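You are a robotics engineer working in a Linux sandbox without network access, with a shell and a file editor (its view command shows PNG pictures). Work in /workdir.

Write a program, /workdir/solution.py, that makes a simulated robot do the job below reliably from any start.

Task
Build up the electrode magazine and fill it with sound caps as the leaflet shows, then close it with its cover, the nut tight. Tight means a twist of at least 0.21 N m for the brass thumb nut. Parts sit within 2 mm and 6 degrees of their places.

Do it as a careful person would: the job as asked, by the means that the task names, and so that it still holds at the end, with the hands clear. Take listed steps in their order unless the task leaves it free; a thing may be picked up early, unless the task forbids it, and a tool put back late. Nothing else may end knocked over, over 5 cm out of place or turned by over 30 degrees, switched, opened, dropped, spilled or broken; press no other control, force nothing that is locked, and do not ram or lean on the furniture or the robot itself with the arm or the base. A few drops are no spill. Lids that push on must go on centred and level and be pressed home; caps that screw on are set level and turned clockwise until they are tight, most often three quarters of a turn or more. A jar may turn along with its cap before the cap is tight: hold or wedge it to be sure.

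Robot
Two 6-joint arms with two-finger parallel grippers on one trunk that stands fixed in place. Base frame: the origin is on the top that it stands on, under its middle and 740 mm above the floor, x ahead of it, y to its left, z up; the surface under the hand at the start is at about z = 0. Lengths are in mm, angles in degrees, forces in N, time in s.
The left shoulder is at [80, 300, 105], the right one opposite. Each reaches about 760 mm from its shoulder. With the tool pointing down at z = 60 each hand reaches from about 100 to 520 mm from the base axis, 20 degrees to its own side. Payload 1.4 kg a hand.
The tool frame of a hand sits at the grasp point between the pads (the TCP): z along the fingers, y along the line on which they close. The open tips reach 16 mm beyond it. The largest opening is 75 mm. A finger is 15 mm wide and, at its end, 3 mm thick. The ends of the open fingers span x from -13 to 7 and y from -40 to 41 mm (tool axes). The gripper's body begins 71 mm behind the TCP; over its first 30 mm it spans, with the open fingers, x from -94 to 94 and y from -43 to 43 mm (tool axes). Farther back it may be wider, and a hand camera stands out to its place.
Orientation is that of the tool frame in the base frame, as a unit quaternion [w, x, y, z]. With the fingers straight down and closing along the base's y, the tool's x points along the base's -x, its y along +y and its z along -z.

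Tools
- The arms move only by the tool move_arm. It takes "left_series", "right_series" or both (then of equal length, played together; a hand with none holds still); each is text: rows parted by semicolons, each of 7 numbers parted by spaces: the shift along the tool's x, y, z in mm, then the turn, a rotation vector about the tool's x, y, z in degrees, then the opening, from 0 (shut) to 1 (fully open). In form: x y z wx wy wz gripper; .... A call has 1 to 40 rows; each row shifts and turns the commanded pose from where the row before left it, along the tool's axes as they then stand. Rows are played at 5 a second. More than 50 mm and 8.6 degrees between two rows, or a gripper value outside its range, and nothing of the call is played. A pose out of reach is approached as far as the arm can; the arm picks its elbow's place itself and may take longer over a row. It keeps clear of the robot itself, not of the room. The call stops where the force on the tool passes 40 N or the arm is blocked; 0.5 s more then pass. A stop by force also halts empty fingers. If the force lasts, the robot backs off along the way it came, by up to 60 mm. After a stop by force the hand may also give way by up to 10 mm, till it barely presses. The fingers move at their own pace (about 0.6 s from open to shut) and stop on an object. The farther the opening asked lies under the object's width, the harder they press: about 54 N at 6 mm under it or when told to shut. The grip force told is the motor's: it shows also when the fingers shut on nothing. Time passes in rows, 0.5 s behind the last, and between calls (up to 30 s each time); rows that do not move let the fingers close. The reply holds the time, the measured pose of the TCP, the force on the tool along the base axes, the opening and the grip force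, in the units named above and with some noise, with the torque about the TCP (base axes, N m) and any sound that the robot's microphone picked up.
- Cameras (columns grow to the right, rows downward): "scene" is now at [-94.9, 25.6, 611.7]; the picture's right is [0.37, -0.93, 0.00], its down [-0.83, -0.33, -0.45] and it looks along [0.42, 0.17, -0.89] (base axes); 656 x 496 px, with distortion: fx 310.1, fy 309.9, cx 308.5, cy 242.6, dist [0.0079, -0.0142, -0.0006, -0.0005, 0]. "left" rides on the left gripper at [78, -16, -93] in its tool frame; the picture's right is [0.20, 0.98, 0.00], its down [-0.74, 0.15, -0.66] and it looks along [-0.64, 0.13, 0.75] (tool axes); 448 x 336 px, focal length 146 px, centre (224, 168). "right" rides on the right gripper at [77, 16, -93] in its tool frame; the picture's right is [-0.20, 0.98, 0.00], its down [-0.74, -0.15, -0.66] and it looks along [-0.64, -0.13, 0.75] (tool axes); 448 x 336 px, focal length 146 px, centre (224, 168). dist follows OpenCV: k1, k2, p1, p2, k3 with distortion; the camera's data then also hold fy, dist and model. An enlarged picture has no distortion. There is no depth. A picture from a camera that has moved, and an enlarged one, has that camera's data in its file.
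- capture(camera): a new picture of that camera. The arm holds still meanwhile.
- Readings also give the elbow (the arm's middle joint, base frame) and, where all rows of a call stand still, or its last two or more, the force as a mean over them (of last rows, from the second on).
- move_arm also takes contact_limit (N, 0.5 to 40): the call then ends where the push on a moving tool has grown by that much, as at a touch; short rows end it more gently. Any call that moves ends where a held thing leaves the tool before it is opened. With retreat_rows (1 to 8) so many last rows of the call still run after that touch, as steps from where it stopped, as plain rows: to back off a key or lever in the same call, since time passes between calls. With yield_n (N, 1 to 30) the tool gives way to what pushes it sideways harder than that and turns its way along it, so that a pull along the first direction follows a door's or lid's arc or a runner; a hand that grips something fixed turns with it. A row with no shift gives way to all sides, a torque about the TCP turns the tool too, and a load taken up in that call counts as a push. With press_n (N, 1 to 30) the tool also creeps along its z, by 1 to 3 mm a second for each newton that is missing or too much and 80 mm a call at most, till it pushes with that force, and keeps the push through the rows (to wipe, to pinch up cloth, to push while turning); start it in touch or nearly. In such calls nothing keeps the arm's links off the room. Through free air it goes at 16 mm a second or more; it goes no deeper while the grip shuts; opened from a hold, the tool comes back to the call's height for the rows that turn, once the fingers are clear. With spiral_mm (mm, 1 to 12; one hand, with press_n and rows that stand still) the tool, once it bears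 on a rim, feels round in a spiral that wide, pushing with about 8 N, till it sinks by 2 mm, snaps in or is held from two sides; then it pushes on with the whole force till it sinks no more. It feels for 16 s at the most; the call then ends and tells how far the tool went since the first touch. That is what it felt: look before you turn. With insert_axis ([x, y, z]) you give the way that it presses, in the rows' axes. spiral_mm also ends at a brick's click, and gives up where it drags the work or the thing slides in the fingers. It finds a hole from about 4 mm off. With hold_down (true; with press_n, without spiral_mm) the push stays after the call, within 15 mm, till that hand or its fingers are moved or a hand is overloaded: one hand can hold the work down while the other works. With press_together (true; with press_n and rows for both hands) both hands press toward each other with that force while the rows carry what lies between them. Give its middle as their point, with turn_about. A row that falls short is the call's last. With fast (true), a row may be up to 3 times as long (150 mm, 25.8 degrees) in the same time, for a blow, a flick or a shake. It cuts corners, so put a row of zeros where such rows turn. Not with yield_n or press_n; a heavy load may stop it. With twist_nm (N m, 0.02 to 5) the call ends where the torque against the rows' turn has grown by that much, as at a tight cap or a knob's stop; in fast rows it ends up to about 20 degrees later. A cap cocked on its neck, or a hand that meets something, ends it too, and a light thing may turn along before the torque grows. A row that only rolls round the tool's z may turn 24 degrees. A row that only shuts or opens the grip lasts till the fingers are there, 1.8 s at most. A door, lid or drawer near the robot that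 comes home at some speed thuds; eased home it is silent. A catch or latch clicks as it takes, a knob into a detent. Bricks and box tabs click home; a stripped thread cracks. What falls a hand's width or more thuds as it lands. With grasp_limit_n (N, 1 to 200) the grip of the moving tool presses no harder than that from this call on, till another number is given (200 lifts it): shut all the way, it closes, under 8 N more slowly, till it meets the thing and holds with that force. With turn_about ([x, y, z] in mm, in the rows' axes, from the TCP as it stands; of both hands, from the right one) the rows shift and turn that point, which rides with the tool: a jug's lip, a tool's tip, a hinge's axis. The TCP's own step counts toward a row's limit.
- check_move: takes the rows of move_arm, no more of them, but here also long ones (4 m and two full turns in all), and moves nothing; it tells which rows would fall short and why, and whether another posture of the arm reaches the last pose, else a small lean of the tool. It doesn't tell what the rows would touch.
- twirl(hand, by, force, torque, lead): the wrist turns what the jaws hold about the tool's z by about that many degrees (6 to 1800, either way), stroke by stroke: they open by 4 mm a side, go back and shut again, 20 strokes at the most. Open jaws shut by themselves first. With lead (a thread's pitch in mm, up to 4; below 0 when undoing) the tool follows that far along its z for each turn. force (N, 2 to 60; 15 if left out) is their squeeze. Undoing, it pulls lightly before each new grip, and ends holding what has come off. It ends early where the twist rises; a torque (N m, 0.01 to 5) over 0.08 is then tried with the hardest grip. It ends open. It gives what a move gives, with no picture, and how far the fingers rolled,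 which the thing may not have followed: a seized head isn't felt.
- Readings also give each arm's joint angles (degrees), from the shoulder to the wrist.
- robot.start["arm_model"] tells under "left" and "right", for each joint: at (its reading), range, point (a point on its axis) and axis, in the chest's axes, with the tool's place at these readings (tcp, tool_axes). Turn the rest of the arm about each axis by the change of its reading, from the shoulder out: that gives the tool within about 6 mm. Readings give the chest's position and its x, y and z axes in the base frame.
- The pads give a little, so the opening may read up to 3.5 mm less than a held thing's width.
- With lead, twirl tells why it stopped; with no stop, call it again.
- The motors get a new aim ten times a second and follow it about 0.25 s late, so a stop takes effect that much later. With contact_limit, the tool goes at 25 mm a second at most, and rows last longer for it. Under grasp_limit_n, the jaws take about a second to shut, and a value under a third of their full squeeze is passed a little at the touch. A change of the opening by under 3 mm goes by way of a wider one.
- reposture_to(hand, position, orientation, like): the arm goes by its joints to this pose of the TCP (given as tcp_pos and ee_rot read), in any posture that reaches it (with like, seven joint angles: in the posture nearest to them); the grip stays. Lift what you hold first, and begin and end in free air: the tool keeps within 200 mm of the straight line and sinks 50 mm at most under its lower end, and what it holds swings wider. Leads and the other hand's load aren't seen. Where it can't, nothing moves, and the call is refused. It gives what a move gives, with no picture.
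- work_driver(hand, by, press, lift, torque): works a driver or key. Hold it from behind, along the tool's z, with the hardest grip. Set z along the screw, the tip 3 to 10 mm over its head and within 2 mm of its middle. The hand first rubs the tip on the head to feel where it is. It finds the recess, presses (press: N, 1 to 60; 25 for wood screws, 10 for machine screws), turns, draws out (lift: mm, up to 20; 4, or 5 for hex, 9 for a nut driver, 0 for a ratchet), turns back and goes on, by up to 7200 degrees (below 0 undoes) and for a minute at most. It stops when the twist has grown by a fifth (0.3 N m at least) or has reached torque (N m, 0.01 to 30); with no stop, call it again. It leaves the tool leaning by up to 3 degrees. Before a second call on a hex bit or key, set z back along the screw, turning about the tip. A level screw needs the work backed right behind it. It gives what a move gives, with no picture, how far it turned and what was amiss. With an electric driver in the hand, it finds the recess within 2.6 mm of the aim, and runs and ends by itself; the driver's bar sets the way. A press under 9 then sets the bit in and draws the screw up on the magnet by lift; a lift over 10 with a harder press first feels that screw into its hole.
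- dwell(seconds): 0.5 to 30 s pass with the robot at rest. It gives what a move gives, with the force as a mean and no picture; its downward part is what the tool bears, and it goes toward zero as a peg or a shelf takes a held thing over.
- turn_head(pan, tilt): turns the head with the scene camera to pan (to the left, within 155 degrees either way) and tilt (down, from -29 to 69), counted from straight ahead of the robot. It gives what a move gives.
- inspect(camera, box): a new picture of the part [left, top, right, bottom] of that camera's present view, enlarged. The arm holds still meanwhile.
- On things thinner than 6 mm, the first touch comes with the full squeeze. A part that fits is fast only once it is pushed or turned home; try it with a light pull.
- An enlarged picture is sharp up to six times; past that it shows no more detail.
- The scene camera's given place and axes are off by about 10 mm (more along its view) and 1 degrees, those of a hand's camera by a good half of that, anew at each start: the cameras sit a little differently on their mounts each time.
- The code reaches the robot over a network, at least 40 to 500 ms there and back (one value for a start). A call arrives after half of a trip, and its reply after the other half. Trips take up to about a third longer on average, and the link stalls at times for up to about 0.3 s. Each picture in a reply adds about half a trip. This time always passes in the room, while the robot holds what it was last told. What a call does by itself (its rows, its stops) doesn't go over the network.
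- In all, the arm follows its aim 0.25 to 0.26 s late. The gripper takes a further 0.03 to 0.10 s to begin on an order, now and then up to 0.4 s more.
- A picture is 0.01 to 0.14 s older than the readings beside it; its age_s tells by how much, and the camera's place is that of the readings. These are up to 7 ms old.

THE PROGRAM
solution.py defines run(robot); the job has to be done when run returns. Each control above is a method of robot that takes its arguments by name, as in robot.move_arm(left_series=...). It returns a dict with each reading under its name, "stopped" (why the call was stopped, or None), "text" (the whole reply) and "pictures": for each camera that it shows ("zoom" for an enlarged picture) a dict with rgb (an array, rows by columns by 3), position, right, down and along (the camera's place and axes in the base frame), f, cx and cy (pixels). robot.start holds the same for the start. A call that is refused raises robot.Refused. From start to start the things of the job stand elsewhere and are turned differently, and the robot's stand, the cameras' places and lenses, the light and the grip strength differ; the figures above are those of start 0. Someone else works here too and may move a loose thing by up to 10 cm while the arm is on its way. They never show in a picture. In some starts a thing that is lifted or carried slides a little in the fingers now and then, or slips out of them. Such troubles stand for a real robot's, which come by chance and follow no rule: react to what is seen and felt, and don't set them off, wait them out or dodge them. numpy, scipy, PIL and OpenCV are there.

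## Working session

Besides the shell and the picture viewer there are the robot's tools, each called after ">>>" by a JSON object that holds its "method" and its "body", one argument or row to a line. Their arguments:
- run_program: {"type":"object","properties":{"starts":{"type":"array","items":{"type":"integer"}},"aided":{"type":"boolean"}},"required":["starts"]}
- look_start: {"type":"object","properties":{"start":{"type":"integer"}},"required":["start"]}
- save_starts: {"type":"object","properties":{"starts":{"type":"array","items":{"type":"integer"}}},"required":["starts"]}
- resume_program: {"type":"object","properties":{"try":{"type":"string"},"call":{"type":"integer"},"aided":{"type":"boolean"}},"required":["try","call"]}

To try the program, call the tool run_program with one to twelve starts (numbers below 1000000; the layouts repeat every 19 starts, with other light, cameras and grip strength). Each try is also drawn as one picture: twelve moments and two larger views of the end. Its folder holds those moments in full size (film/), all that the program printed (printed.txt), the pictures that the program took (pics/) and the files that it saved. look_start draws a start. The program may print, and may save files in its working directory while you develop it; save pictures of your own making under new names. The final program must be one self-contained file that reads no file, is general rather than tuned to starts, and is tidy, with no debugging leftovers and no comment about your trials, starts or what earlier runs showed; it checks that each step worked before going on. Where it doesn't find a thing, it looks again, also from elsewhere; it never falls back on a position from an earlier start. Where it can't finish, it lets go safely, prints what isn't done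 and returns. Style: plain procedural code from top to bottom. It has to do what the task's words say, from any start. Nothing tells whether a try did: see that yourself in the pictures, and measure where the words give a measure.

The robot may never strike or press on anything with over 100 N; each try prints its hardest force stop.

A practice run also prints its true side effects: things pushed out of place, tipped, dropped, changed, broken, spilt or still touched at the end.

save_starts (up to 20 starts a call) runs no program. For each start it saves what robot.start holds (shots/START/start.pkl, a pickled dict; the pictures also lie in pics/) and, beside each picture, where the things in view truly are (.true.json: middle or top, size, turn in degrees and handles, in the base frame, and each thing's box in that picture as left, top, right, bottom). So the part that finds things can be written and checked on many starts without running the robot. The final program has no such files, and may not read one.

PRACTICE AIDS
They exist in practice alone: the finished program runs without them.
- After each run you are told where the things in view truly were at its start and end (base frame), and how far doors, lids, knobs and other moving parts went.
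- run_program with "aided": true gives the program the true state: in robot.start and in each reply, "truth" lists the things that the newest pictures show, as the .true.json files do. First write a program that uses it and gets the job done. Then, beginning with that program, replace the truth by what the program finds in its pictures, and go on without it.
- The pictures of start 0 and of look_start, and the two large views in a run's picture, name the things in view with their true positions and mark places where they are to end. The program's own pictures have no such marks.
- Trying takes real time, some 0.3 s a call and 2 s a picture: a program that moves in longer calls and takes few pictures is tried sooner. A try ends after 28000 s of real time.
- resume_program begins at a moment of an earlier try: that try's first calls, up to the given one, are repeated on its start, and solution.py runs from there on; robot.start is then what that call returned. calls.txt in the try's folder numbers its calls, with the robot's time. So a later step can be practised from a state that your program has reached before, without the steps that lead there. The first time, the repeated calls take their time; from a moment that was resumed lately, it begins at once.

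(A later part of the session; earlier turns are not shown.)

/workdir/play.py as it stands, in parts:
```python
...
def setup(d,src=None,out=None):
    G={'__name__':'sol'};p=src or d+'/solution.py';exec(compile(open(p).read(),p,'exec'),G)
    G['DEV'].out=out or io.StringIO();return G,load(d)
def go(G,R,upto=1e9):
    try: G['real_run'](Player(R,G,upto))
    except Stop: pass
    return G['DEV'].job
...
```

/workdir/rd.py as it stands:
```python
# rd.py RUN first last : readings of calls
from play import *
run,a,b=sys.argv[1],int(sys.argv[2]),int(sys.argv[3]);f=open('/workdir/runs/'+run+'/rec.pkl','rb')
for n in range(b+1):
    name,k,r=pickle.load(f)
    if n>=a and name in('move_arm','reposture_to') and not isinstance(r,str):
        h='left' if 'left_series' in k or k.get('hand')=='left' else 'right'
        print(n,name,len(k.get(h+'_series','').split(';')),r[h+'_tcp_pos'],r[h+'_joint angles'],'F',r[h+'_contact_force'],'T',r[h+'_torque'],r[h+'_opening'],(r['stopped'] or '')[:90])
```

>>> {"method": "run_program", "body": {
  "starts": [19,21,24,25,30,32,37,23,26,28,48,33],
  "aided": true
}}

```text
start 19: the program ran to its end; ended at 1174 s after 804 calls; force stops 0; side effects: none; picture: runs/032_start19/film.png
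truly, at the start (base frame, mm): black cap carrier middle [268.0, 371.0, 13.0], turned 29.0 degrees; red end stop middle [271.0, 10.0, 11.0], turned -103.0 degrees; domed copper cap middle [287.0, -188.0, 11.0], turned 123.0 degrees; domed copper cap middle [107.0, 170.0, 11.0], turned -62.0 degrees; pointed silver cap middle [177.0, -177.0, 16.0], turned -168.0 degrees; domed copper cap middle [408.0, -144.0, 11.0], turned 32.0 degrees; pointed silver cap middle [417.0, -4.0, 12.0], turned -117.0 degrees; pointed silver cap middle [363.0, 258.0, 12.0], turned -144.0 degrees; domed copper cap middle [429.0, -94.0, 11.0], turned 9.0 degrees; domed copper cap middle [173.0, -89.0, 15.0], turned -11.0 degrees; pointed silver cap middle [494.0, 117.0, 12.0], turned -76.0 degrees; domed copper cap middle [166.0, 108.0, 11.0], turned -133.0 degrees; clear magazine cover middle [456.0, 516.0, 8.0], turned 175.0 degrees; brass thumb nut middle [579.0, 62.0, 9.0], turned -82.0 degrees; leaflet middle [601.0, -249.0, 133.0], turned -149.0 degrees; burnt welding cap middle [245.0, -37.0, 14.0], turned -135.0 degrees
truly, at the end (base frame, mm): black cap carrier middle [336.0, 103.0, 37.0], turned -135.0 degrees; red end stop middle [295.0, 144.0, 35.0], turned 179.0 degrees; domed copper cap middle [332.0, 45.0, 35.0], turned 143.0 degrees; domed copper cap middle [324.0, 159.0, 35.0], turned -74.0 degrees; pointed silver cap middle [387.0, 75.0, 36.0], turned -121.0 degrees; domed copper cap middle [394.0, 106.0, 35.0], turned 53.0 degrees; pointed silver cap middle [301.0, 56.0, 36.0], turned -120.0 degrees; pointed silver cap middle [356.0, 157.0, 36.0], turned 153.0 degrees; domed copper cap middle [383.0, 137.0, 35.0], turned 25.0 degrees; domed copper cap middle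 [282.0, 83.0, 35.0], turned -21.0 degrees; pointed silver cap middle [364.0, 51.0, 36.0], turned -116.0 degrees; domed copper cap middle [279.0, 115.0, 35.0], turned -105.0 degrees; clear magazine cover middle [336.0, 103.0, 57.0], turned 116.0 degrees; brass thumb nut middle [336.0, 103.0, 74.0], turned -115.0 degrees

start 21: the program ran to its end; ended at 1383 s after 765 calls; force stops 0; side effects: none; picture: runs/032_start21/film.png
truly, at the start (base frame, mm): black cap carrier middle [179.0, -5.0, 13.0], turned 3.0 degrees; red end stop middle [161.0, -404.0, 11.0], turned 19.0 degrees; domed copper cap middle [470.0, -399.0, 11.0], turned 119.0 degrees; domed copper cap middle [472.0, -356.0, 11.0], turned 43.0 degrees; pointed silver cap middle [198.0, -126.0, 12.0], turned 23.0 degrees; domed copper cap middle [391.0, -492.0, 15.0], turned -163.0 degrees; pointed silver cap middle [385.0, -629.0, 12.0], turned -157.0 degrees; pointed silver cap middle [460.0, -573.0, 12.0], turned 136.0 degrees; domed copper cap middle [510.0, -457.0, 11.0], turned -29.0 degrees; domed copper cap middle [281.0, -647.0, 11.0], turned 76.0 degrees; pointed silver cap middle [449.0, -206.0, 12.0], turned 125.0 degrees; domed copper cap middle [334.0, -460.0, 15.0], turned 141.0 degrees; clear magazine cover middle [269.0, 183.0, 8.0], turned 169.0 degrees; brass thumb nut middle [393.0, -93.0, 9.0], turned -34.0 degrees; burnt welding cap middle [301.0, -499.0, 14.0], turned -90.0 degrees; blue cap tray middle [325.0, -475.0, 5.0], turned -90.0 degrees
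truly, at the end (base frame, mm): black cap carrier middle [314.0, -240.0, 37.0], turned -90.0 degrees; red end stop middle [257.0, -240.0, 35.0], turned 128.0 degrees; domed copper cap middle [291.0, -293.0, 35.0], turned 21.0 degrees; domed copper cap middle [266.0, -209.0, 35.0], turned -28.0 degrees; pointed silver cap middle [290.0, -187.0, 36.0], turned 59.0 degrees; domed copper cap middle [352.0, -196.0, 35.0], turned -118.0 degrees; pointed silver cap middle [370.0, -223.0, 36.0], turned -112.0 degrees; domed copper cap middle [322.0, -182.0, 35.0], turned -56.0 degrees; domed copper cap middle [266.0, -271.0, 35.0], turned 105.0 degrees; pointed silver cap middle [323.0, -297.0, 36.0], turned 52.0 degrees; domed copper cap middle [353.0, -283.0, 35.0], turned 151.0 degrees; clear magazine cover middle [315.0, -240.0, 57.0], turned 118.0 degrees; brass thumb nut middle [315.0, -240.0, 74.0], turned -60.0 degrees

start 24: the program ran to its end; ended at 1574 s after 1148 calls; force stops 0; side effects: none; picture: runs/032_start24/film.png
truly, at the start (base frame, mm): black cap carrier middle [168.0, -23.0, 13.0], turned -68.0 degrees; red end stop middle [488.0, -274.0, 11.0], turned 164.0 degrees; domed copper cap middle [183.0, -209.0, 11.0], turned 11.0 degrees; pointed silver cap middle [248.0, -398.0, 16.0], turned 45.0 degrees; domed copper cap middle [326.0, -550.0, 15.0], turned -127.0 degrees; pointed silver cap middle [445.0, -434.0, 12.0], turned -175.0 degrees; pointed silver cap middle [184.0, -658.0, 12.0], turned -83.0 degrees; domed copper cap middle [483.0, -376.0, 11.0], turned 154.0 degrees; domed copper cap middle [256.0, -470.0, 15.0], turned -128.0 degrees; pointed silver cap middle [429.0, -319.0, 12.0], turned 89.0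 degrees; domed copper cap middle [504.0, -133.0, 11.0], turned 85.0 degrees; clear magazine cover middle [292.0, 218.0, 8.0], turned 11.0 degrees; brass thumb nut middle [471.0, 9.0, 9.0], turned 52.0 degrees; burnt welding cap middle [284.0, -507.0, 14.0], turned -82.0 degrees; blue cap tray middle [305.0, -479.0, 5.0], turned -82.0 degrees; burnt welding cap middle [319.0, -405.0, 14.0], turned -82.0 degrees
truly, at the end (base frame, mm): black cap carrier middle [315.0, -240.0, 37.0], turned -90.0 degrees; red end stop middle [257.0, -240.0, 35.0], turned 124.0 degrees; domed copper cap middle [117.0, -353.0, 11.0], turned 0.0 degrees; domed copper cap middle [353.0, -283.0, 35.0], turned -81.0 degrees; pointed silver cap middle [324.0, -297.0, 36.0], turned 150.0 degrees; domed copper cap middle [323.0, -182.0, 35.0], turned -52.0 degrees; pointed silver cap middle [371.0, -255.0, 36.0], turned 175.0 degrees; pointed silver cap middle [371.0, -222.0, 36.0], turned -17.0 degrees; domed copper cap middle [266.0, -271.0, 35.0], turned -138.0 degrees; domed copper cap middle [353.0, -196.0, 35.0], turned -75.0 degrees; pointed silver cap middle [291.0, -187.0, 36.0], turned 123.0 degrees; domed copper cap middle [291.0, -293.0, 35.0], turned -36.0 degrees; clear magazine cover middle [315.0, -240.0, 57.0], turned -95.0 degrees; brass thumb nut middle [315.0, -240.0, 74.0], turned 2.0 degrees

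start 25: the program ran to its end; ended at 1052 s after 816 calls; force stops 0; side effects: none; picture: runs/032_start25/film.png
truly, at the start (base frame, mm): black cap carrier middle [154.0, -169.0, 13.0], turned -7.0 degrees; red end stop middle [684.0, -238.0, 11.0], turned -23.0 degrees; domed copper cap middle [614.0, -107.0, 11.0], turned 96.0 degrees; domed copper cap middle [315.0, -336.0, 11.0], turned 150.0 degrees; pointed silver cap middle [484.0, -88.0, 12.0], turned 84.0 degrees; domed copper cap middle [425.0, -421.0, 11.0], turned -10.0 degrees; pointed silver cap middle [384.0, -304.0, 12.0], turned 6.0 degrees; pointed silver cap middle [538.0, -323.0, 16.0], turned 126.0 degrees; domed copper cap middle [650.0, -161.0, 11.0], turned 110.0 degrees; domed copper cap middle [511.0, -383.0, 15.0], turned -25.0 degrees; pointed silver cap middle [668.0, -346.0, 16.0], turned 16.0 degrees; domed copper cap middle [473.0, -40.0, 11.0], turned -106.0 degrees; clear magazine cover middle [142.0, 145.0, 8.0], turned -107.0 degrees; brass thumb nut middle [564.0, -66.0, 9.0], turned 159.0 degrees; burnt welding cap middle [532.0, -250.0, 14.0], turned -45.0 degrees; blue cap tray middle [566.0, -318.0, 5.0], turned -45.0 degrees
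truly, at the end (base frame, mm): black cap carrier middle [392.0, -159.0, 37.0], turned -44.0 degrees; red end stop middle [352.0, -200.0, 35.0], turned 39.0 degrees; domed copper cap middle [413.0, -213.0, 35.0], turned 93.0 degrees; domed copper cap middle [357.0, -113.0, 35.0], turned -175.0 degrees; pointed silver cap middle [338.0, -139.0, 36.0], turned 88.0 degrees; domed copper cap middle [336.0, -172.0, 35.0], turned 38.0 degrees; pointed silver cap middle [439.0, -193.0, 36.0], turned -37.0 degrees; pointed silver cap middle [420.0, -107.0, 36.0], turned -174.0 degrees; domed copper cap middle [388.0, -101.0, 35.0], turned 128.0 degrees; domed copper cap middle [450.0, -162.0, 35.0], turned -50.0 degrees; pointed silver cap middle [442.0, -131.0, 36.0], turned 17.0 degrees; domed copper cap middle [380.0, -216.0, 35.0], turned -135.0 degrees; clear magazine cover middle [392.0, -159.0, 57.0], turned -156.0 degrees; brass thumb nut middle [392.0, -159.0, 74.0], turned 152.0 degrees; white spatter guard middle [-297.0, 424.0, 8.0], turned -45.0 degrees

start 30: the program ran to its end; ended at 1175 s after 890 calls; force stops 0; side effects: none; picture: runs/032_start30/film.png
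truly, at the start (base frame, mm): black cap carrier middle [414.0, 357.0, 13.0], turned 42.0 degrees; red end stop middle [455.0, -54.0, 11.0], turned 72.0 degrees; domed copper cap middle [280.0, 210.0, 11.0], turned -178.0 degrees; domed copper cap middle [445.0, 8.0, 11.0], turned -115.0 degrees; pointed silver cap middle [127.0, 170.0, 12.0], turned -100.0 degrees; domed copper cap middle [414.0, -68.0, 11.0], turned 62.0 degrees; pointed silver cap middle [250.0, 111.0, 12.0], turned 143.0 degrees; pointed silver cap middle [187.0, 69.0, 16.0], turned -139.0 degrees; domed copper cap middle [104.0, 50.0, 11.0], turned -135.0 degrees; domed copper cap middle [259.0, 261.0, 11.0], turned 93.0 degrees; pointed silver cap middle [380.0, -103.0, 12.0], turned 58.0 degrees; domed copper cap middle [519.0, 9.0, 11.0], turned -144.0 degrees; clear magazine cover middle [629.0, 413.0, 8.0], turned -129.0 degrees; brass thumb nut middle [596.0, 90.0, 9.0], turned 176.0 degrees; hand brush middle [297.0, -524.0, 39.0], turned -57.0 degrees; leaflet middle [652.0, -80.0, 133.0], turned -128.0 degrees
truly, at the end (base frame, mm): black cap carrier middle [371.0, 138.0, 37.0], turned -136.0 degrees; red end stop middle [330.0, 179.0, 35.0], turned 99.0 degrees; domed copper cap middle [317.0, 118.0, 35.0], turned -168.0 degrees; domed copper cap middle [366.0, 80.0, 35.0], turned -107.0 degrees; pointed silver cap middle [398.0, 87.0, 36.0], turned -18.0 degrees; domed copper cap middle [314.0, 151.0, 35.0], turned 77.0 degrees; pointed silver cap middle [336.0, 92.0, 36.0], turned 71.0 degrees; pointed silver cap middle [392.0, 192.0, 36.0], turned -43.0 degrees; domed copper cap middle [429.0, 141.0, 35.0], turned -79.0 degrees; domed copper cap middle [417.0, 172.0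, 35.0], turned 69.0 degrees; pointed silver cap middle [421.0, 109.0, 36.0], turned 110.0 degrees; domed copper cap middle [359.0, 195.0, 35.0], turned 68.0 degrees; clear magazine cover middle [371.0, 138.0, 57.0], turned -171.0 degrees; brass thumb nut middle [371.0, 138.0, 74.0], turned 14.0 degrees

start 32: the program ran to its end; ended at 1221 s after 766 calls; force stops 0; side effects: none; picture: runs/032_start32/film.png
truly, at the start (base frame, mm): black cap carrier middle [139.0, -34.0, 13.0], turned -175.0 degrees; domed copper cap middle [492.0, -364.0, 11.0], turned -66.0 degrees; domed copper cap middle [468.0, -228.0, 11.0], turned 78.0 degrees; pointed silver cap middle [326.0, -585.0, 16.0], turned -8.0 degrees; domed copper cap middle [296.0, -677.0, 11.0], turned 26.0 degrees; pointed silver cap middle [229.0, -523.0, 16.0], turned -118.0 degrees; pointed silver cap middle [483.0, -325.0, 12.0], turned 170.0 degrees; domed copper cap middle [293.0, -423.0, 15.0], turned 118.0 degrees; domed copper cap middle [435.0, -349.0, 11.0], turned 121.0 degrees; pointed silver cap middle [245.0, -486.0, 16.0], turned -143.0 degrees; domed copper cap middle [484.0, -278.0, 11.0], turned 112.0 degrees; clear magazine cover middle [232.0, 203.0, 8.0], turned 41.0 degrees; brass thumb nut middle [436.0, 27.0, 9.0], turned -4.0 degrees; burnt welding cap middle [344.0, -423.0, 14.0], turned -90.0 degrees; blue cap tray middle [319.0, -495.0, 5.0], turned -90.0 degrees; burnt welding cap middle [295.0, -519.0, 14.0], turned -90.0 degrees
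truly, at the end (base frame, mm): black cap carrier middle [315.0, -240.0, 37.0], turned -90.0 degrees; red end stop middle [257.0, -240.0, 35.0], turned 137.0 degrees; domed copper cap middle [266.0, -271.0, 35.0], turned -2.0 degrees; domed copper cap middle [353.0, -284.0, 35.0], turned -38.0 degrees; pointed silver cap middle [371.0, -225.0, 36.0], turned 124.0 degrees; domed copper cap middle [353.0, -197.0, 35.0], turned 99.0 degrees; pointed silver cap middle [370.0, -257.0, 36.0], turned -6.0 degrees; pointed silver cap middle [291.0, -188.0, 36.0], turned 145.0 degrees; domed copper cap middle [323.0, -183.0, 35.0], turned 67.0 degrees; domed copper cap middle [291.0, -293.0, 35.0], turned -170.0 degrees; pointed silver cap middle [323.0, -298.0, 36.0], turned -138.0 degrees; domed copper cap middle [266.0, -209.0, 35.0], turned 69.0 degrees; clear magazine cover middle [315.0, -240.0, 57.0], turned -16.0 degrees; brass thumb nut middle [315.0, -240.0, 74.0], turned -49.0 degrees

start 37: the program ran to its end; ended at 1100 s after 825 calls; force stops 0; side effects: none; picture: runs/032_start37/film.png
truly, at the start (base frame, mm): black cap carrier middle [415.0, 375.0, 13.0], turned -13.0 degrees; red end stop middle [178.0, 18.0, 15.0], turned -173.0 degrees; domed copper cap middle [277.0, 83.0, 11.0], turned -12.0 degrees; domed copper cap middle [327.0, -32.0, 15.0], turned 38.0 degrees; pointed silver cap middle [92.0, 58.0, 12.0], turned -180.0 degrees; domed copper cap middle [120.0, 1.0, 15.0], turned -20.0 degrees; pointed silver cap middle [343.0, 14.0, 12.0], turned -66.0 degrees; pointed silver cap middle [383.0, -99.0, 12.0], turned 155.0 degrees; domed copper cap middle [444.0, -1.0, 11.0], turned -26.0 degrees; domed copper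 cap middle [169.0, -93.0, 15.0], turned -26.0 degrees; pointed silver cap middle [316.0, -130.0, 12.0], turned -148.0 degrees; domed copper cap middle [460.0, -78.0, 11.0], turned 54.0 degrees; clear magazine cover middle [621.0, 233.0, 8.0], turned -29.0 degrees; brass thumb nut middle [476.0, 30.0, 9.0], turned 44.0 degrees; leaflet middle [588.0, -228.0, 133.0], turned -152.0 degrees; burnt welding cap middle [280.0, -2.0, 14.0], turned -135.0 degrees
truly, at the end (base frame, mm): black cap carrier middle [371.0, 138.0, 37.0], turned -136.0 degrees; red end stop middle [330.0, 179.0, 35.0], turned -134.0 degrees; domed copper cap middle [367.0, 80.0, 35.0], turned -100.0 degrees; domed copper cap middle [317.0, 117.0, 35.0], turned -25.0 degrees; pointed silver cap middle [336.0, 91.0, 36.0], turned 171.0 degrees; domed copper cap middle [359.0, 194.0, 35.0], turned 15.0 degrees; pointed silver cap middle [399.0, 87.0, 36.0], turned 40.0 degrees; pointed silver cap middle [422.0, 109.0, 36.0], turned -155.0 degrees; domed copper cap middle [429.0, 141.0, 35.0], turned 42.0 degrees; domed copper cap middle [314.0, 150.0, 35.0], turned 60.0 degrees; pointed silver cap middle [392.0, 192.0, 36.0], turned -113.0 degrees; domed copper cap middle [418.0, 172.0, 35.0], turned 89.0 degrees; clear magazine cover middle [371.0, 138.0, 57.0], turned -54.0 degrees; brass thumb nut middle [371.0, 138.0, 74.0], turned 14.0 degrees

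start 23: the program ran to its end; ended at 1404 s after 994 calls; force stops 0; side effects: none; picture: runs/032_start23/film.png
truly, at the start (base frame, mm): black cap carrier middle [154.0, -177.0, 13.0], turned -53.0 degrees; red end stop middle [543.0, -406.0, 15.0], turned 6.0 degrees; domed copper cap middle [768.0, -151.0, 11.0], turned -89.0 degrees; domed copper cap middle [512.0, -109.0, 11.0], turned -30.0 degrees; pointed silver cap middle [652.0, -79.0, 12.0], turned 70.0 degrees; domed copper cap middle [546.0, -301.0, 15.0], turned -41.0 degrees; pointed silver cap middle [680.0, -453.0, 12.0], turned -17.0 degrees; pointed silver cap middle [527.0, -483.0, 12.0], turned 65.0 degrees; domed copper cap middle [235.0, -273.0, 11.0], turned -167.0 degrees; domed copper cap middle [277.0, -210.0, 11.0], turned 57.0 degrees; pointed silver cap middle [280.0, -264.0, 12.0], turned 85.0 degrees; domed copper cap middle [325.0, -322.0, 11.0], turned 98.0 degrees; clear magazine cover middle [271.0, 182.0, 8.0], turned 140.0 degrees; brass thumb nut middle [547.0, -29.0, 9.0], turned 165.0 degrees; vacuum flask middle [375.0, 530.0, 127.0], turned -45.0 degrees; leaflet middle [654.0, 219.0, 133.0], turned -45.0 degrees
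truly, at the end (base frame, mm): black cap carrier middle [392.0, -159.0, 37.0], turned -44.0 degrees; red end stop middle [352.0, -201.0, 35.0], turned 6.0 degrees; domed copper cap middle [336.0, -173.0, 35.0], turned 15.0 degrees; domed copper cap middle [413.0, -213.0, 35.0], turned -63.0 degrees; pointed silver cap middle [439.0, -193.0, 36.0], turned 27.0 degrees; pointed silver cap middle [442.0, -130.0, 36.0], turned 75.0 degrees; pointed silver cap middle [337.0, -140.0, 36.0], turned 132.0 degrees; domed copper cap middle [387.0, -102.0, 35.0], turned -116.0 degrees; domed copper cap middle [357.0, -113.0, 35.0], turned 49.0 degrees; pointed silver cap middle [419.0, -108.0, 36.0], turned 92.0 degrees; domed copper cap middle [380.0, -216.0, 35.0], turned 117.0 degrees; clear magazine cover middle [393.0, -159.0, 57.0], turned 88.0 degrees; brass thumb nut middle [392.0, -159.0, 74.0], turned 0.0 degrees

start 26: the program ran to its end; ended at 1373 s after 994 calls; force stops 0; side effects: none; picture: runs/032_start26/film.png
truly, at the start (base frame, mm): black cap carrier middle [113.0, 148.0, 13.0], turned -132.0 degrees; red end stop middle [555.0, -108.0, 11.0], turned 39.0 degrees; domed copper cap middle [266.0, -342.0, 11.0], turned -19.0 degrees; domed copper cap middle [498.0, -92.0, 11.0], turned 132.0 degrees; pointed silver cap middle [646.0, -167.0, 12.0], turned -129.0 degrees; domed copper cap middle [707.0, -422.0, 11.0], turned -85.0 degrees; pointed silver cap middle [457.0, -266.0, 12.0], turned 30.0 degrees; pointed silver cap middle [287.0, -65.0, 12.0], turned -29.0 degrees; domed copper cap middle [231.0, -148.0, 11.0], turned 153.0 degrees; domed copper cap middle [536.0, -382.0, 15.0], turned 49.0 degrees; pointed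 silver cap middle [623.0, -349.0, 16.0], turned -13.0 degrees; domed copper cap middle [363.0, -300.0, 11.0], turned 100.0 degrees; clear magazine cover middle [360.0, 109.0, 8.0], turned 4.0 degrees; brass thumb nut middle [520.0, -5.0, 9.0], turned -154.0 degrees; burnt welding cap middle [532.0, -250.0, 14.0], turned -45.0 degrees; blue cap tray middle [566.0, -318.0, 5.0], turned -45.0 degrees
truly, at the end (base frame, mm): black cap carrier middle [392.0, -159.0, 37.0], turned -45.0 degrees; red end stop middle [351.0, -200.0, 35.0], turned 51.0 degrees; domed copper cap middle [357.0, -113.0, 35.0], turned 147.0 degrees; pointed silver cap middle [338.0, -139.0, 36.0], turned -29.0 degrees; domed copper cap middle [335.0, -171.0, 35.0], turned 4.0 degrees; pointed silver cap middle [443.0, -131.0, 36.0], turned 145.0 degrees; pointed silver cap middle [420.0, -108.0, 36.0], turned -62.0 degrees; domed copper cap middle [388.0, -101.0, 35.0], turned 172.0 degrees; domed copper cap middle [380.0, -216.0, 35.0], turned 17.0 degrees; pointed silver cap middle [438.0, -194.0, 36.0], turned 37.0 degrees; domed copper cap middle [412.0, -214.0, 35.0], turned 76.0 degrees; clear magazine cover middle [392.0, -159.0, 57.0], turned -35.0 degrees; brass thumb nut middle [392.0, -159.0, 74.0], turned 48.0 degrees

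start 28: the program ran to its end; ended at 1659 s after 938 calls; force stops 0; side effects: none; picture: runs/032_start28/film.png
truly, at the start (base frame, mm): black cap carrier middle [536.0, 278.0, 13.0], turned -123.0 degrees; red end stop middle [136.0, 178.0, 11.0], turned -98.0 degrees; domed copper cap middle [183.0, 195.0, 11.0], turned -169.0 degrees; domed copper cap middle [544.0, 113.0, 11.0], turned -130.0 degrees; pointed silver cap middle [167.0, -98.0, 16.0], turned -172.0 degrees; domed copper cap middle [464.0, -43.0, 11.0], turned -155.0 degrees; pointed silver cap middle [123.0, -141.0, 12.0], turned -96.0 degrees; pointed silver cap middle [99.0, 131.0, 12.0], turned 58.0 degrees; domed copper cap middle [392.0, -63.0, 11.0], turned -90.0 degrees; domed copper cap middle [219.0, 237.0, 11.0], turned -39.0 degrees; pointed silver cap middle [339.0, -126.0, 12.0], turned 20.0 degrees; domed copper cap middle [260.0, 91.0, 8.0], turned -32.0 degrees; clear magazine cover middle [754.0, 378.0, 8.0], turned -136.0 degrees; brass thumb nut middle [418.0, 21.0, 9.0], turned 126.0 degrees; hand brush middle [297.0, -524.0, 39.0], turned -57.0 degrees; blue cap tray middle [212.0, -35.0, 5.0], turned -135.0 degrees
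truly, at the end (base frame, mm): black cap carrier middle [371.0, 138.0, 37.0], turned -135.0 degrees; red end stop middle [330.0, 179.0, 35.0], turned -134.0 degrees; domed copper cap middle [359.0, 195.0, 35.0], turned -174.0 degrees; domed copper cap middle [367.0, 80.0, 35.0], turned -157.0 degrees; pointed silver cap middle [391.0, 192.0, 36.0], turned -51.0 degrees; domed copper cap middle [314.0, 151.0, 35.0], turned -83.0 degrees; pointed silver cap middle [422.0, 110.0, 36.0], turned -27.0 degrees; pointed silver cap middle [336.0, 92.0, 36.0], turned 76.0 degrees; domed copper cap middle [417.0, 173.0, 35.0], turned -71.0 degrees; domed copper cap middle [317.0, 118.0, 35.0], turned -96.0 degrees; pointed silver cap middle [399.0, 87.0, 36.0], turned 54.0 degrees; domed copper cap middle [429.0, 142.0, 35.0], turned -112.0 degrees; clear magazine cover middle [371.0, 138.0, 57.0], turned -116.0 degrees; brass thumb nut middle [371.0, 138.0, 74.0], turned -104.0 degrees

start 48: the program ran to its end; ended at 1363 s after 1049 calls; force stops 0; side effects: none; picture: runs/032_start48/film.png
truly, at the start (base frame, mm): black cap carrier middle [357.0, 370.0, 13.0], turned 37.0 degrees; red end stop middle [378.0, 5.0, 11.0], turned 167.0 degrees; domed copper cap middle [72.0, -151.0, 11.0], turned -85.0 degrees; domed copper cap middle [438.0, 43.0, 11.0], turned 116.0 degrees; pointed silver cap middle [232.0, 259.0, 12.0], turned -140.0 degrees; domed copper cap middle [204.0, -129.0, 15.0], turned 172.0 degrees; pointed silver cap middle [296.0, 277.0, 12.0], turned 94.0 degrees; pointed silver cap middle [332.0, 27.0, 12.0], turned 15.0 degrees; domed copper cap middle [554.0, 99.0, 11.0], turned -92.0 degrees; domed copper cap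 middle [401.0, -120.0, 11.0], turned -8.0 degrees; pointed silver cap middle [192.0, 42.0, 16.0], turned 130.0 degrees; domed copper cap middle [484.0, 71.0, 11.0], turned -91.0 degrees; clear magazine cover middle [745.0, 452.0, 8.0], turned 20.0 degrees; brass thumb nut middle [495.0, 234.0, 9.0], turned -174.0 degrees; burnt welding cap middle [280.0, -2.0, 14.0], turned -135.0 degrees; blue cap tray middle [212.0, -35.0, 5.0], turned -135.0 degrees
truly, at the end (base frame, mm): black cap carrier middle [371.0, 138.0, 37.0], turned -136.0 degrees; red end stop middle [331.0, 179.0, 35.0], turned -157.0 degrees; domed copper cap middle [366.0, 80.0, 35.0], turned 10.0 degrees; domed copper cap middle [360.0, 194.0, 35.0], turned 144.0 degrees; pointed silver cap middle [336.0, 92.0, 36.0], turned 173.0 degrees; domed copper cap middle [315.0, 151.0, 35.0], turned -106.0 degrees; pointed silver cap middle [393.0, 191.0, 36.0], turned 80.0 degrees; pointed silver cap middle [422.0, 109.0, 36.0], turned -44.0 degrees; domed copper cap middle [317.0, 118.0, 35.0], turned -101.0 degrees; domed copper cap middle [429.0, 140.0, 35.0], turned 29.0 degrees; pointed silver cap middle [398.0, 86.0, 36.0], turned 153.0 degrees; domed copper cap middle [418.0, 171.0, 35.0], turned -97.0 degrees; clear magazine cover middle [371.0, 138.0, 57.0], turned 10.0 degrees; brass thumb nut middle [294.0, 300.0, 16.0], turned -29.0 degrees
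Not done: the nut is not tight.

start 33: the program ran to its end; ended at 1234 s after 811 calls; force stops 0; side effects: none; picture: runs/032_start33/film.png
truly, at the start (base frame, mm): black cap carrier middle [377.0, 326.0, 13.0], turned 53.0 degrees; red end stop middle [315.0, -133.0, 11.0], turned -12.0 degrees; domed copper cap middle [172.0, -169.0, 15.0], turned -143.0 degrees; domed copper cap middle [309.0, -207.0, 11.0], turned 154.0 degrees; pointed silver cap middle [142.0, 104.0, 12.0], turned 170.0 degrees; domed copper cap middle [285.0, -258.0, 11.0], turned 4.0 degrees; pointed silver cap middle [461.0, 178.0, 12.0], turned 75.0 degrees; pointed silver cap middle [239.0, 27.0, 12.0], turned -139.0 degrees; domed copper cap middle [267.0, -195.0, 11.0], turned 153.0 degrees; domed copper cap middle [12.0, -146.0, 11.0], turned -142.0 degrees; pointed silver cap middle [502.0, 94.0, 12.0], turned 32.0 degrees; domed copper cap middle [153.0, -13.0, 15.0], turned -58.0 degrees; clear magazine cover middle [672.0, 332.0, 8.0], turned -2.0 degrees; brass thumb nut middle [365.0, -45.0, 9.0], turned 11.0 degrees; blue cap tray middle [177.0, -71.0, 5.0], turned -135.0 degrees; burnt welding cap middle [245.0, -37.0, 14.0], turned -135.0 degrees
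truly, at the end (base frame, mm): black cap carrier middle [335.0, 103.0, 37.0], turned -136.0 degrees; red end stop middle [295.0, 144.0, 35.0], turned 16.0 degrees; domed copper cap middle [330.0, 45.0, 35.0], turned -73.0 degrees; domed copper cap middle [393.0, 105.0, 35.0], turned -168.0 degrees; pointed silver cap middle [386.0, 73.0, 36.0], turned -164.0 degrees; domed copper cap middle [279.0, 116.0, 35.0], turned 35.0 degrees; pointed silver cap middle [362.0, 51.0, 36.0], turned 61.0 degrees; pointed silver cap middle [357.0, 157.0, 36.0], turned -144.0 degrees; domed copper cap middle [383.0, 136.0, 35.0], turned 170.0 degrees; domed copper cap middle [324.0, 159.0, 35.0], turned 99.0 degrees; pointed silver cap middle [299.0, 57.0, 36.0], turned 11.0 degrees; domed copper cap middle [281.0, 83.0, 35.0], turned -30.0 degrees; clear magazine cover middle [336.0, 103.0, 57.0], turned -69.0 degrees; brass thumb nut middle [336.0, 103.0, 74.0], turned -150.0 degrees
```

```bash
cd /workdir; cat ev.py | head -40; python3 ev.py 032
```

```text
import sys,re,glob,collections
# ev.py RUNNO [starts] : one-line story of each try
for d in sorted(glob.glob(f'/workdir/runs/{sys.argv[1]}_start*'),key=lambda d:int(d.split('start')[-1])):
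    if len(sys.argv)>2 and d.split('start')[-1] not in sys.argv[2:]: continue
    out=[];kind='';tries=0
    for l in open(d+'/log.txt'):
        w=l.split()
        if len(w)<3 or not w[0].isdigit(): 
            if 'Error' in l: out.append(l.strip()[:100])
            continue
        n,e=w[0],' '.join(w[2:])
        if e.startswith('plan_grasp'): 
            kind=w[4][:3] if w[4]!='carrier' else 'CAR';tries=0
            if e.endswith('none'): out.append(f'NOPLAN-{kind}')
        elif e=='survey': out.append(f'SURVEY@{n}')
        elif e.startswith('approach ->') and 'there' not in e: out.append(f'{w[-1]}-{kind}@{n}')
        elif e.startswith('grip -> False'): out.append(f'NOGRIP-{kind}@{n}')
        elif e.startswith('draw_nearer ->'): out.append(f'hook{w[-1]}@{n}')
        elif e.startswith('look_from_elsewhere ->'): out.append(f'else{w[-1]}@{n}')
        elif e.startswith('line_up ->'):
            tries+=1
            if 'False' in e: out.append(f'NOLINE@{n}')
        elif e.startswith('put_in ->'): out.append(f'{kind}{"" if tries==1 else "*"+str(tries)+"@"+n}' if 'True' in e else f'NOPUT-{kind}@{n}')
        elif e.startswith('set_down ->'): out.append('r' if 'True' in e else f'NOSET@{n}')
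        elif e.startswith('run_down ->'): out.append('NUT='+w[-1])
        elif e.startswith('tighten ->'): out.append('tw'+w[-1])
        elif e.startswith('is_seen_seated -> none'): out.append(f'NOTSEEN@{n}')
        elif e.startswith('search_with_hands') and '->' not in e: out.append(f'SWEEP-{w[-1][:3]}@{n}')
        elif e.startswith('REFUSED'): out.append(f'REFUSED@{n}')
        elif e.startswith('start_thread ->'): out.append(f'thread{tries}'+('' if 'True' in e else 'FAIL'))
        elif e.startswith('STOPPED') and 'torque grew' not in e: out.append(('SLIP' if 'left the tool' in e else 'FORCE' if 'force' in e else 'STOP')+f'-{kind}@{n}')
        elif e.startswith('MOVE_ARM'): out.append(f'REACH@{n}')
        elif e.startswith('SOUND'): out.append(f'SOUND@{n}')
        elif e.startswith('calibrate -> False'): out.append(f'NOCAL@{n}')
        elif e.startswith('NOTE'): out.append('_'.join(w[3:])[:30]+f'@{n}')
        elif e.startswith('END'): out.append(f'END n={n} t={w[1]} wall={w[-1]}')
    s=[];
    for o in out:
        b=o.split('@')[0]
        if s and s[-1][0]==b: s[-1][2]+=1
19 : SURVEY@4 CAR red copx6 silx4 cov r thread1 REACH@576 tw0.43 NUT=True END n=804 t=1173.4 wall=1900.24
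21 : SURVEY@4 CAR red copx4 r copx2 silx4 cov thread1 tw0.39 NUT=True END n=765 t=1382.4 wall=2102.26
23 : SURVEY@4 CAR red copx5 NOPLAN-cop hookFalse@303 SURVEY@304 NOPLAN-cop hookFalse@350 SURVEY@351 NOPLAN-cop hookFalse@399 SURVEY@400 NOPLAN-cop hookTrue@448 r cop sil r silx2 r sil cov r thread1 tw0.38 NUT=True END n=994 t=1403.5 wall=2253.82
24 : SURVEY@4 CAR red copx5 SWEEP-cop@298 SURVEY@366 SWEEP-cop@424 SURVEY@470 SWEEP-cop@529 SURVEY@574 SWEEP-cop@627 skip_copper@677 SURVEY@677 silx3 NOPLAN-silx3 sil cov thread1 tw0.41 NUT=True END n=1148 t=1574.2 wall=2682.81
25 : SURVEY@4 CAR r red copx6 silx4 cov r thread1 REACH@606 tw0.39 NUT=True END n=816 t=1051.5 wall=1814.36
26 : SURVEY@4 NOLINE@95 NOPUT-CAR@95 r SURVEY@105 CAR red copx5 r cop silx2 moved-sil@546 r sil rx2 sil cov r thread1 tw0.45 NUT=True END n=994 t=1372.6 wall=2371.53
28 : SURVEY@4 CAR red moved-cop@130 r moved-cop@183 r copx6 silx4 NOPLAN-cov hookTrue@578 r cov r thread1 tw0.45 NUT=True END n=938 t=1658.6 wall=2482.45
30 : SURVEY@4 CAR red copx6 silx4 cov r thread1 tw0.46 NUT=True END n=890 t=1174.5 wall=1954.86
32 : SURVEY@4 CAR red copx6 silx2 NOPLAN-sil sil NOPLAN-sil sil cov thread1 tw0.41 NUT=True END n=766 t=1221.2 wall=1967.17
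33 : SURVEY@4 CAR red copx6 silx4 r cov thread1 REACH@675 tw0.40 NUT=True REACH@807 END n=811 t=1234.3 wall=1994.50
37 : SURVEY@4 CAR red cop lost-cop@179 SURVEY@181 copx5 silx4 cov thread1 tw0.41 NUT=True END n=825 t=1100.4 wall=1946.92
48 : SURVEY@4 CAR red copx6 silx4 NOPLAN-cov hookTrue@477 r cov NOGRIP-nut@540 SLIP-nut@541 SURVEY@543 moved-nut@568x2 thread5FAIL r SURVEY@788 thread5FAIL r SURVEY@985 moved-nut@1011x3 NOSET@1048 skip_nut@1048 END n=1049 t=1363.0 wall=2267.42
```

```bash
cd /workdir && cat lg.sh; ./lg.sh 032_start48 525 640 210
```

```text
#!/bin/bash
# lg.sh RUN first last : compact log
awk -v a=$2 -v b=$3 '$1>=a && $1<=b' /workdir/runs/$1/log.txt | sed 's/sup \([0-9.]*\) surp \([0-9]*\)[.0-9]* n [0-9]* \[[^]]*\]/\1 s\2/; s/look_at_magazine/mag/; s/look_at_held/held/; s/look_at_part/part/; s/ \+/ /g; s/\.0\([],]\)/\1/g; s/ yaw [-0-9.]*//; s/ F \[[^]]*\]//' | cut -c1-${4:-170}
 525 577.2 held -> 0.52 s0 rel [ 1.1 0.4 49.1] lean 0.29 open 32.00 true [371, 138, 57] tilt 0
 525 577.2 put_in -> True
 525 577.2 let_go left
 527 581.0 move_tool -> True [12 25 45] miss [ 1.3 -0.7 0.5]
 527 581.0 let_go -> True
 528 581.0 is_seen_seated -> 0.54 s2 cover true [371, 138, 57] tilt 0
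 528 581.0 seat_part -> True
 528 581.0 plan_grasp -> nut [496.3 236.8 9. ] lean 0.00 left tilt 0.00 q [ -3.2 40.1 74.1 68.4 0.5 -101.5]
 528 581.0 approach left
 532 587.7 part -> 0.63 s0 nut [497.1 237.2 9. ] lean 0.00 true [495, 234, 9] tilt 0
 533 590.1 move_tool -> True [30 16] miss [-1. -1.2 0.7]
 534 590.1 part -> 0.59 s0 nut [497.2 237.1 9. ] lean 0.00 true [495, 234, 9] tilt 0
 535 591.8 move_tool -> True [6] miss [-0. -0.7 -0.4]
 536 591.8 part -> 0.57 s0 nut [497.3 237.3 9. ] lean 0.00 true [495, 234, 9] tilt 0
 536 591.8 aim -> 0.90
 537 593.5 lower -> 0.84
 538 593.5 part -> 0.58 s0 nut [497.5 236.9 9.1] lean 0.00 true [495, 234, 9] tilt 0
 538 593.5 approach -> there
 538 593.5 grip left
 540 597.0 move_tool -> True [12 45] miss [ 0.9 -0.7 0.5]
 540 597.0 grip -> False
 541 597.8 STOPPED move_arm stopped in row 1 (left hand): the held thing left the tool; the commanded pose is now the measured one [1, 0.7, -0.8] [-0.2, -1.2, 0.3]
 543 607.1 survey
 564 611.3 survey -> True housing [372. 139.9 -0. ] nut [428 255 9] 0.71; burnt [282 0 15] 0.56; burnt [179 -34 15] 0.55
 564 611.3 plan_grasp -> nut [428.2 254.6 9. ] lean 0.00 left tilt 0.00 q [ -2.7 33.8 84.5 64.3 0.4 -42.8]
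 564 611.3 approach left
 568 632.2 part -> 0.37 s0 nut [431.8 255.5 9. ] lean 180.00 true [431, 253, 9] tilt 180
 568 632.2 approach -> moved
 568 632.2 plan_grasp -> nut [431.8 255.5 9. ] lean 180.00 left tilt 50.00 q [ 8.9 31.3 95.6 62.4 49.9 101.7]
 568 632.2 approach left
 572 638.7 part -> none nut [431.8 255.5 9. ] lean 180.00 true [431, 253, 9] tilt 180
 574 640.8 part -> 0.38 s8 nut [433. 256.7 8.9] lean 0.00 true [431, 253, 9] tilt 180
 574 640.8 approach -> moved
 574 640.8 plan_grasp -> nut [433. 256.7 8.9] lean 0.00 left tilt 0.00 q [ -2.3 35.3 83.3 64.4 0.2 -42.6]
 574 640.8 approach left
 578 647.3 part -> none nut [433. 256.7 8.9] lean 0.00 true [431, 253, 9] tilt 180
 580 649.4 part -> 0.50 s9 nut [433.8 254.9 8.9] lean 0.00 true [431, 253, 9] tilt 180
 581 651.7 move_tool -> True [30 16] miss [1.2 0.8 0.5]
 582 651.7 part -> 0.41 s2 nut [433.9 254.7 8.8] lean 0.00 true [431, 253, 9] tilt 180
 583 653.3 move_tool -> True [6] miss [-0.6 0.4 0.8]
 584 653.3 part -> 0.42 s1 nut [433.9 254.7 8.7] lean 0.00 true [431, 253, 9] tilt 180
 586 656.2 aim -> 2.49
 587 657.6 lower -> 0.73
 588 657.6 part -> 0.39 s2 nut [433.4 254.8 8.6] lean 0.00 true [431, 253, 9] tilt 180
 588 657.6 approach -> there
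 588 657.6 grip left
 590 661.7 move_tool -> True [12 45] miss [-1.6 0.1 -2.3]
 591 661.7 held -> 0.58 s0 rel [ 38.7 -124.1 42.4] lean 1.14 open 31.00 true [431, 253, 54] tilt 180
 591 661.7 grip -> True
 591 661.7 seat_part left
 591 661.7 start_thread left
 591 661.7 line_up left
 594 664.9 mag -> none rel [ 1.6 0.1 93.1] lean 1.19 open 31.00 true [371, 140, 107] tilt 179
 597 666.8 mag -> 0.76 s9 rel [ 2.6 -1.8 94.1] lean 0.99 open 31.00 true [372, 140, 110] tilt 179
 598 666.8 held -> 0.57 s0 rel [ 2.6 -1.9 94. ] lean 1.13 open 31.00 true [372, 140, 110] tilt 179
 600 669.0 mag -> 0.68 s5 rel [-1.5 0.2 77.6] lean 0.85 open 31.00 true [373, 136, 93] tilt 178
 608 680.0 aim -> 1.25
 609 680.0 mag -> 0.72 s9 rel [ 0.9 0.1 77.5] lean 0.49 open 31.00 true [371, 137, 93] tilt 179
 617 690.9 aim -> 1.20
 618 690.9 mag -> 0.74 s11 rel [ 0.8 -0.3 77.7] lean 0.63 open 31.00 true [371, 138, 93] tilt 179
 622 696.5 aim -> 1.13
 623 696.5 held -> 0.53 s0 rel [-0.2 0.3 78.1] lean 0.77 open 31.00 true [371, 137, 93] tilt 179
 623 696.5 line_up -> True
 626 700.7 lower -> -1.37
 627 700.7 mag -> 0.73 s12 rel [ 0.9 0.4 69.7] lean 0.81 open 31.00 true [371, 137, 85] tilt 179
 628 700.7 held -> 0.52 s0 rel [ 0.9 0.4 69.7] lean 0.89 open 31.00 true [371, 137, 85] tilt 179
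 628 700.7 turn_nut left
 629 703.8 turn_hand -> True 0.07 q6 -80.60
 630 706.5 turn_hand -> True 0.10 q6 -61.60
 631 708.9 turn_hand -> True 0.10 q6 -43.21
 632 711.3 turn_hand -> True 0.07 q6 -25.40
 633 713.7 turn_hand -> True 0.08 q6 -7.80
 634 716.5 turn_hand -> True 0.10 q6 9.81
 635 719.0 turn_hand -> True 0.10 q6 27.20
 636 721.6 turn_hand -> True 0.07 q6 45.40
 637 724.0 turn_hand -> True 0.09 q6 64.00
 638 726.5 turn_hand -> True 0.09 q6 82.70
 639 728.9 turn_hand -> True 0.07 q6 102.99
 639 728.9 turn_nut -> True
 640 731.0 turn_hand -> True 0.04 q6 102.99
```

```bash
cd /workdir && cat show.py; python3 show.py 0.8 4 032_start48:532,534,538,568 032_start48:574,582,588,591; python3 rd.py 032_start48 538 543
```

```text
# show.py scale cols RUN:call,call ... : raw pictures of these calls
from play import *
sc=float(sys.argv[1]);ims=[]
for a in sys.argv[3:]:
    run,calls=a.split(':');calls=list(map(int,calls.split(',')));f=open('/workdir/runs/'+run+'/rec.pkl','rb')
    for n in range(max(calls)+1):
        r=pickle.load(f)
        if n in calls and 'zoom' in r[2]['pictures']:
            im=cv2.resize(unpack(r[2])['pictures']['zoom']['rgb'][:,:,::-1].copy(),None,fx=sc,fy=sc,interpolation=cv2.INTER_CUBIC);cv2.putText(im,f"{run[3:]} {n}",(4,16),0,.5,(0,255,255),1,cv2.LINE_AA);ims.append(im)
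grid(ims,int(sys.argv[2]))
539 move_arm 2 [493.0, 232.3, 21.7] [3.1, 40.5, 0.0, 73.4, 69.2, 89.5, 101.7] F [-2.6, -1.4, 2.0] T [0.1, -0.02, 0.02] 30.8 
540 move_arm 7 [493.9, 229.8, 68.1] [3.3, 39.6, 0.0, 64.3, 79.0, 89.4, 101.7] F [-0.7, 0.2, -4.1] T [0.04, -0.08, -0.02] 0.0 
541 move_arm 39 [494.4, 230.5, 67.6] [3.3, 39.6, 0.0, 64.3, 78.9, 89.5, 101.7] F [1.0, 0.7, -0.8] T [0.03, -0.03, 0.01] 0.0 stopped in row 1 (left hand): the held thing left the tool; the commanded pose is now the 
542 reposture_to 1 [494.5, 230.9, 67.5] [3.2, 39.6, 0.0, 64.3, 78.9, 89.5, 101.7] F [-0.8, -0.2, 0.8] T [0.0, -0.02, 0.01] 0.0 
543 move_arm 39 [-227.6, 552.6, 151.7] [-138.2, 24.5, 0.0, 67.6, 76.1, 90.8, -1.4] F [5.3, -5.1, -4.5] T [-0.06, -0.08, -0.1] 0.0 
```

View /workdir/pics/a.png

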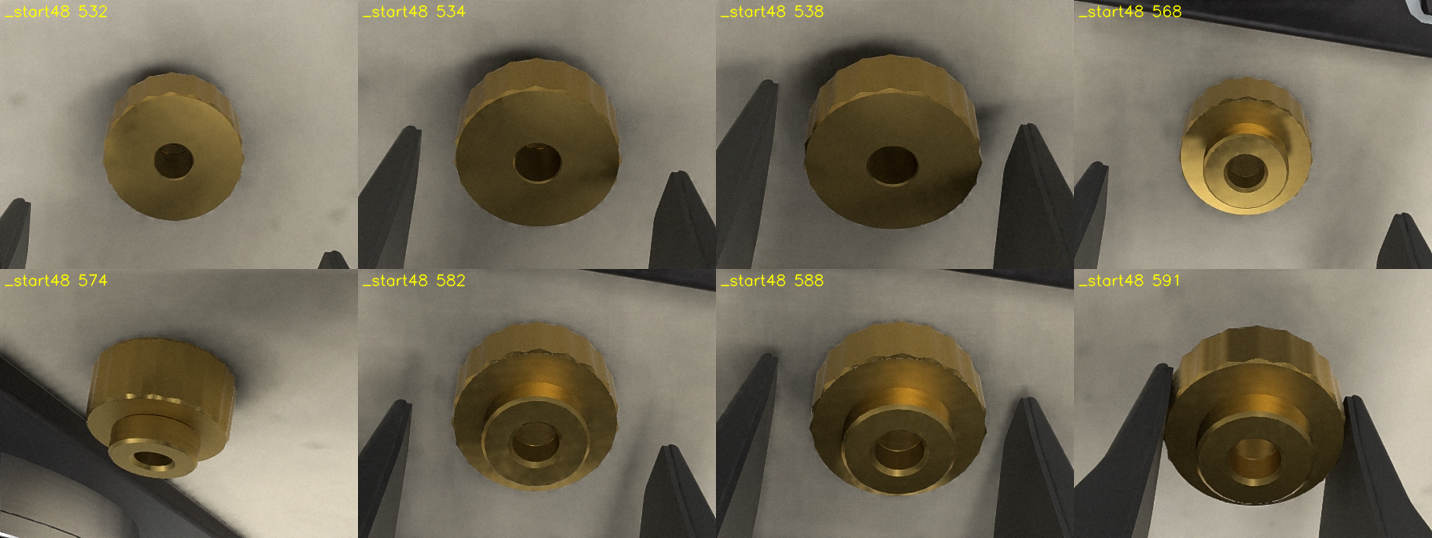

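```bash
cd /workdir && cat > t68.py <<'E'
import os
os.environ['OMP_NUM_THREADS']='1';os.environ['OPENBLAS_NUM_THREADS']='1'
from play import *
# keep the searches with nut outlines of a run
run,upto=sys.argv[1],int(sys.argv[2])
G,R=setup('/workdir/runs/'+run);K=[]
f=G['find_resting']
def g(job,view,kind,eye,point,least,doubt=3.0,before=None):
    if kind=='nut':
        import copy
        r,w=job.robot,job.wides;job.robot=job.wides=None
        j=copy.copy(job);j.errors=job.errors.copy();j.doubt=job.doubt.copy();j.fixed=dict(job.fixed);j.room=None;j.arms=copy.deepcopy(job.arms)
        job.robot,job.wides=r,w
        K.append((G['DEV'].n,j,view,eye,point,least,doubt,before,[t for t in G['DEV'].fresh if t['name']=='brass thumb nut']))
    return f(job,view,kind,eye,point,least,doubt,before)
G['find_resting']=g;go(G,R,upto)
K=[k for k in K if k[8] and np.linalg.norm(np.array(k[8][0]['centre'])-k[4])<30]
for k in K: k[2].blurred={}
pickle.dump(K,open(f'/tmp/nut_{run}.pkl','wb'));print([(k[0],k[2].camera,k[8][0]['tilt']) for k in K])
E
(time python3 t68.py 032_start48 1049) & (time python3 t68.py 031_start10 900); wait
```

```text
Not done: the nut is not tight.
[(29, 'scene', 0), (532, 'left', 0), (564, 'scene', 180), (568, 'left', 180), (572, 'left', 180), (574, 'left', 180), (578, 'left', 180), (580, 'left', 180), (810, 'scene', 180), (814, 'left', 180), (816, 'left', 180), (1007, 'scene', 180), (1011, 'left', 180), (1015, 'left', 180), (1017, 'left', 180), (1021, 'left', 180), (1023, 'left', 180), (1027, 'left', 180)]Traceback (most recent call last):
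  File "/workdir/t68.py", line 16, in <module>
    G['find_resting']=g;go(G,R,upto)
                        ~~^^^^^^^^^^
  File "/workdir/play.py", line 28, in go
    try: G['real_run'](Player(R,G,upto))
         ~~~~~~~~~~~~~^^^^^^^^^^^^^^^^^^
  File "/workdir/runs/031_start10/solution.py", line 1970, in run
    surveyed = (surveyed or survey(job)) and fetch(job, kind)
                            ~~~~~~^^^^^
  File "/workdir/runs/031_start10/solution.py", line 2023, in g
    try: r = f(*a, **k)
             ~^^^^^^^^^
  File "/workdir/runs/031_start10/solution.py", line 1199, in survey
    job.loose += find_small_parts(job, tiles)
                 ~~~~~~~~~~~~~~~~^^^^^^^^^^^^
  File "/workdir/runs/031_start10/solution.py", line 1157, in find_small_parts
    fit = find_resting(job, view, kind, camera[:3, 3], point, 0.2)
  File "/workdir/t68.py", line 15, in g
    return f(job,view,kind,eye,point,least,doubt,before)
TypeError: find_resting() takes from 6 to 7 positional arguments but 8 were given

real	0m11.171s
user	0m10.263s
sys	0m0.496s

real	1m40.959s
user	1m39.123s
sys	0m1.096s
```

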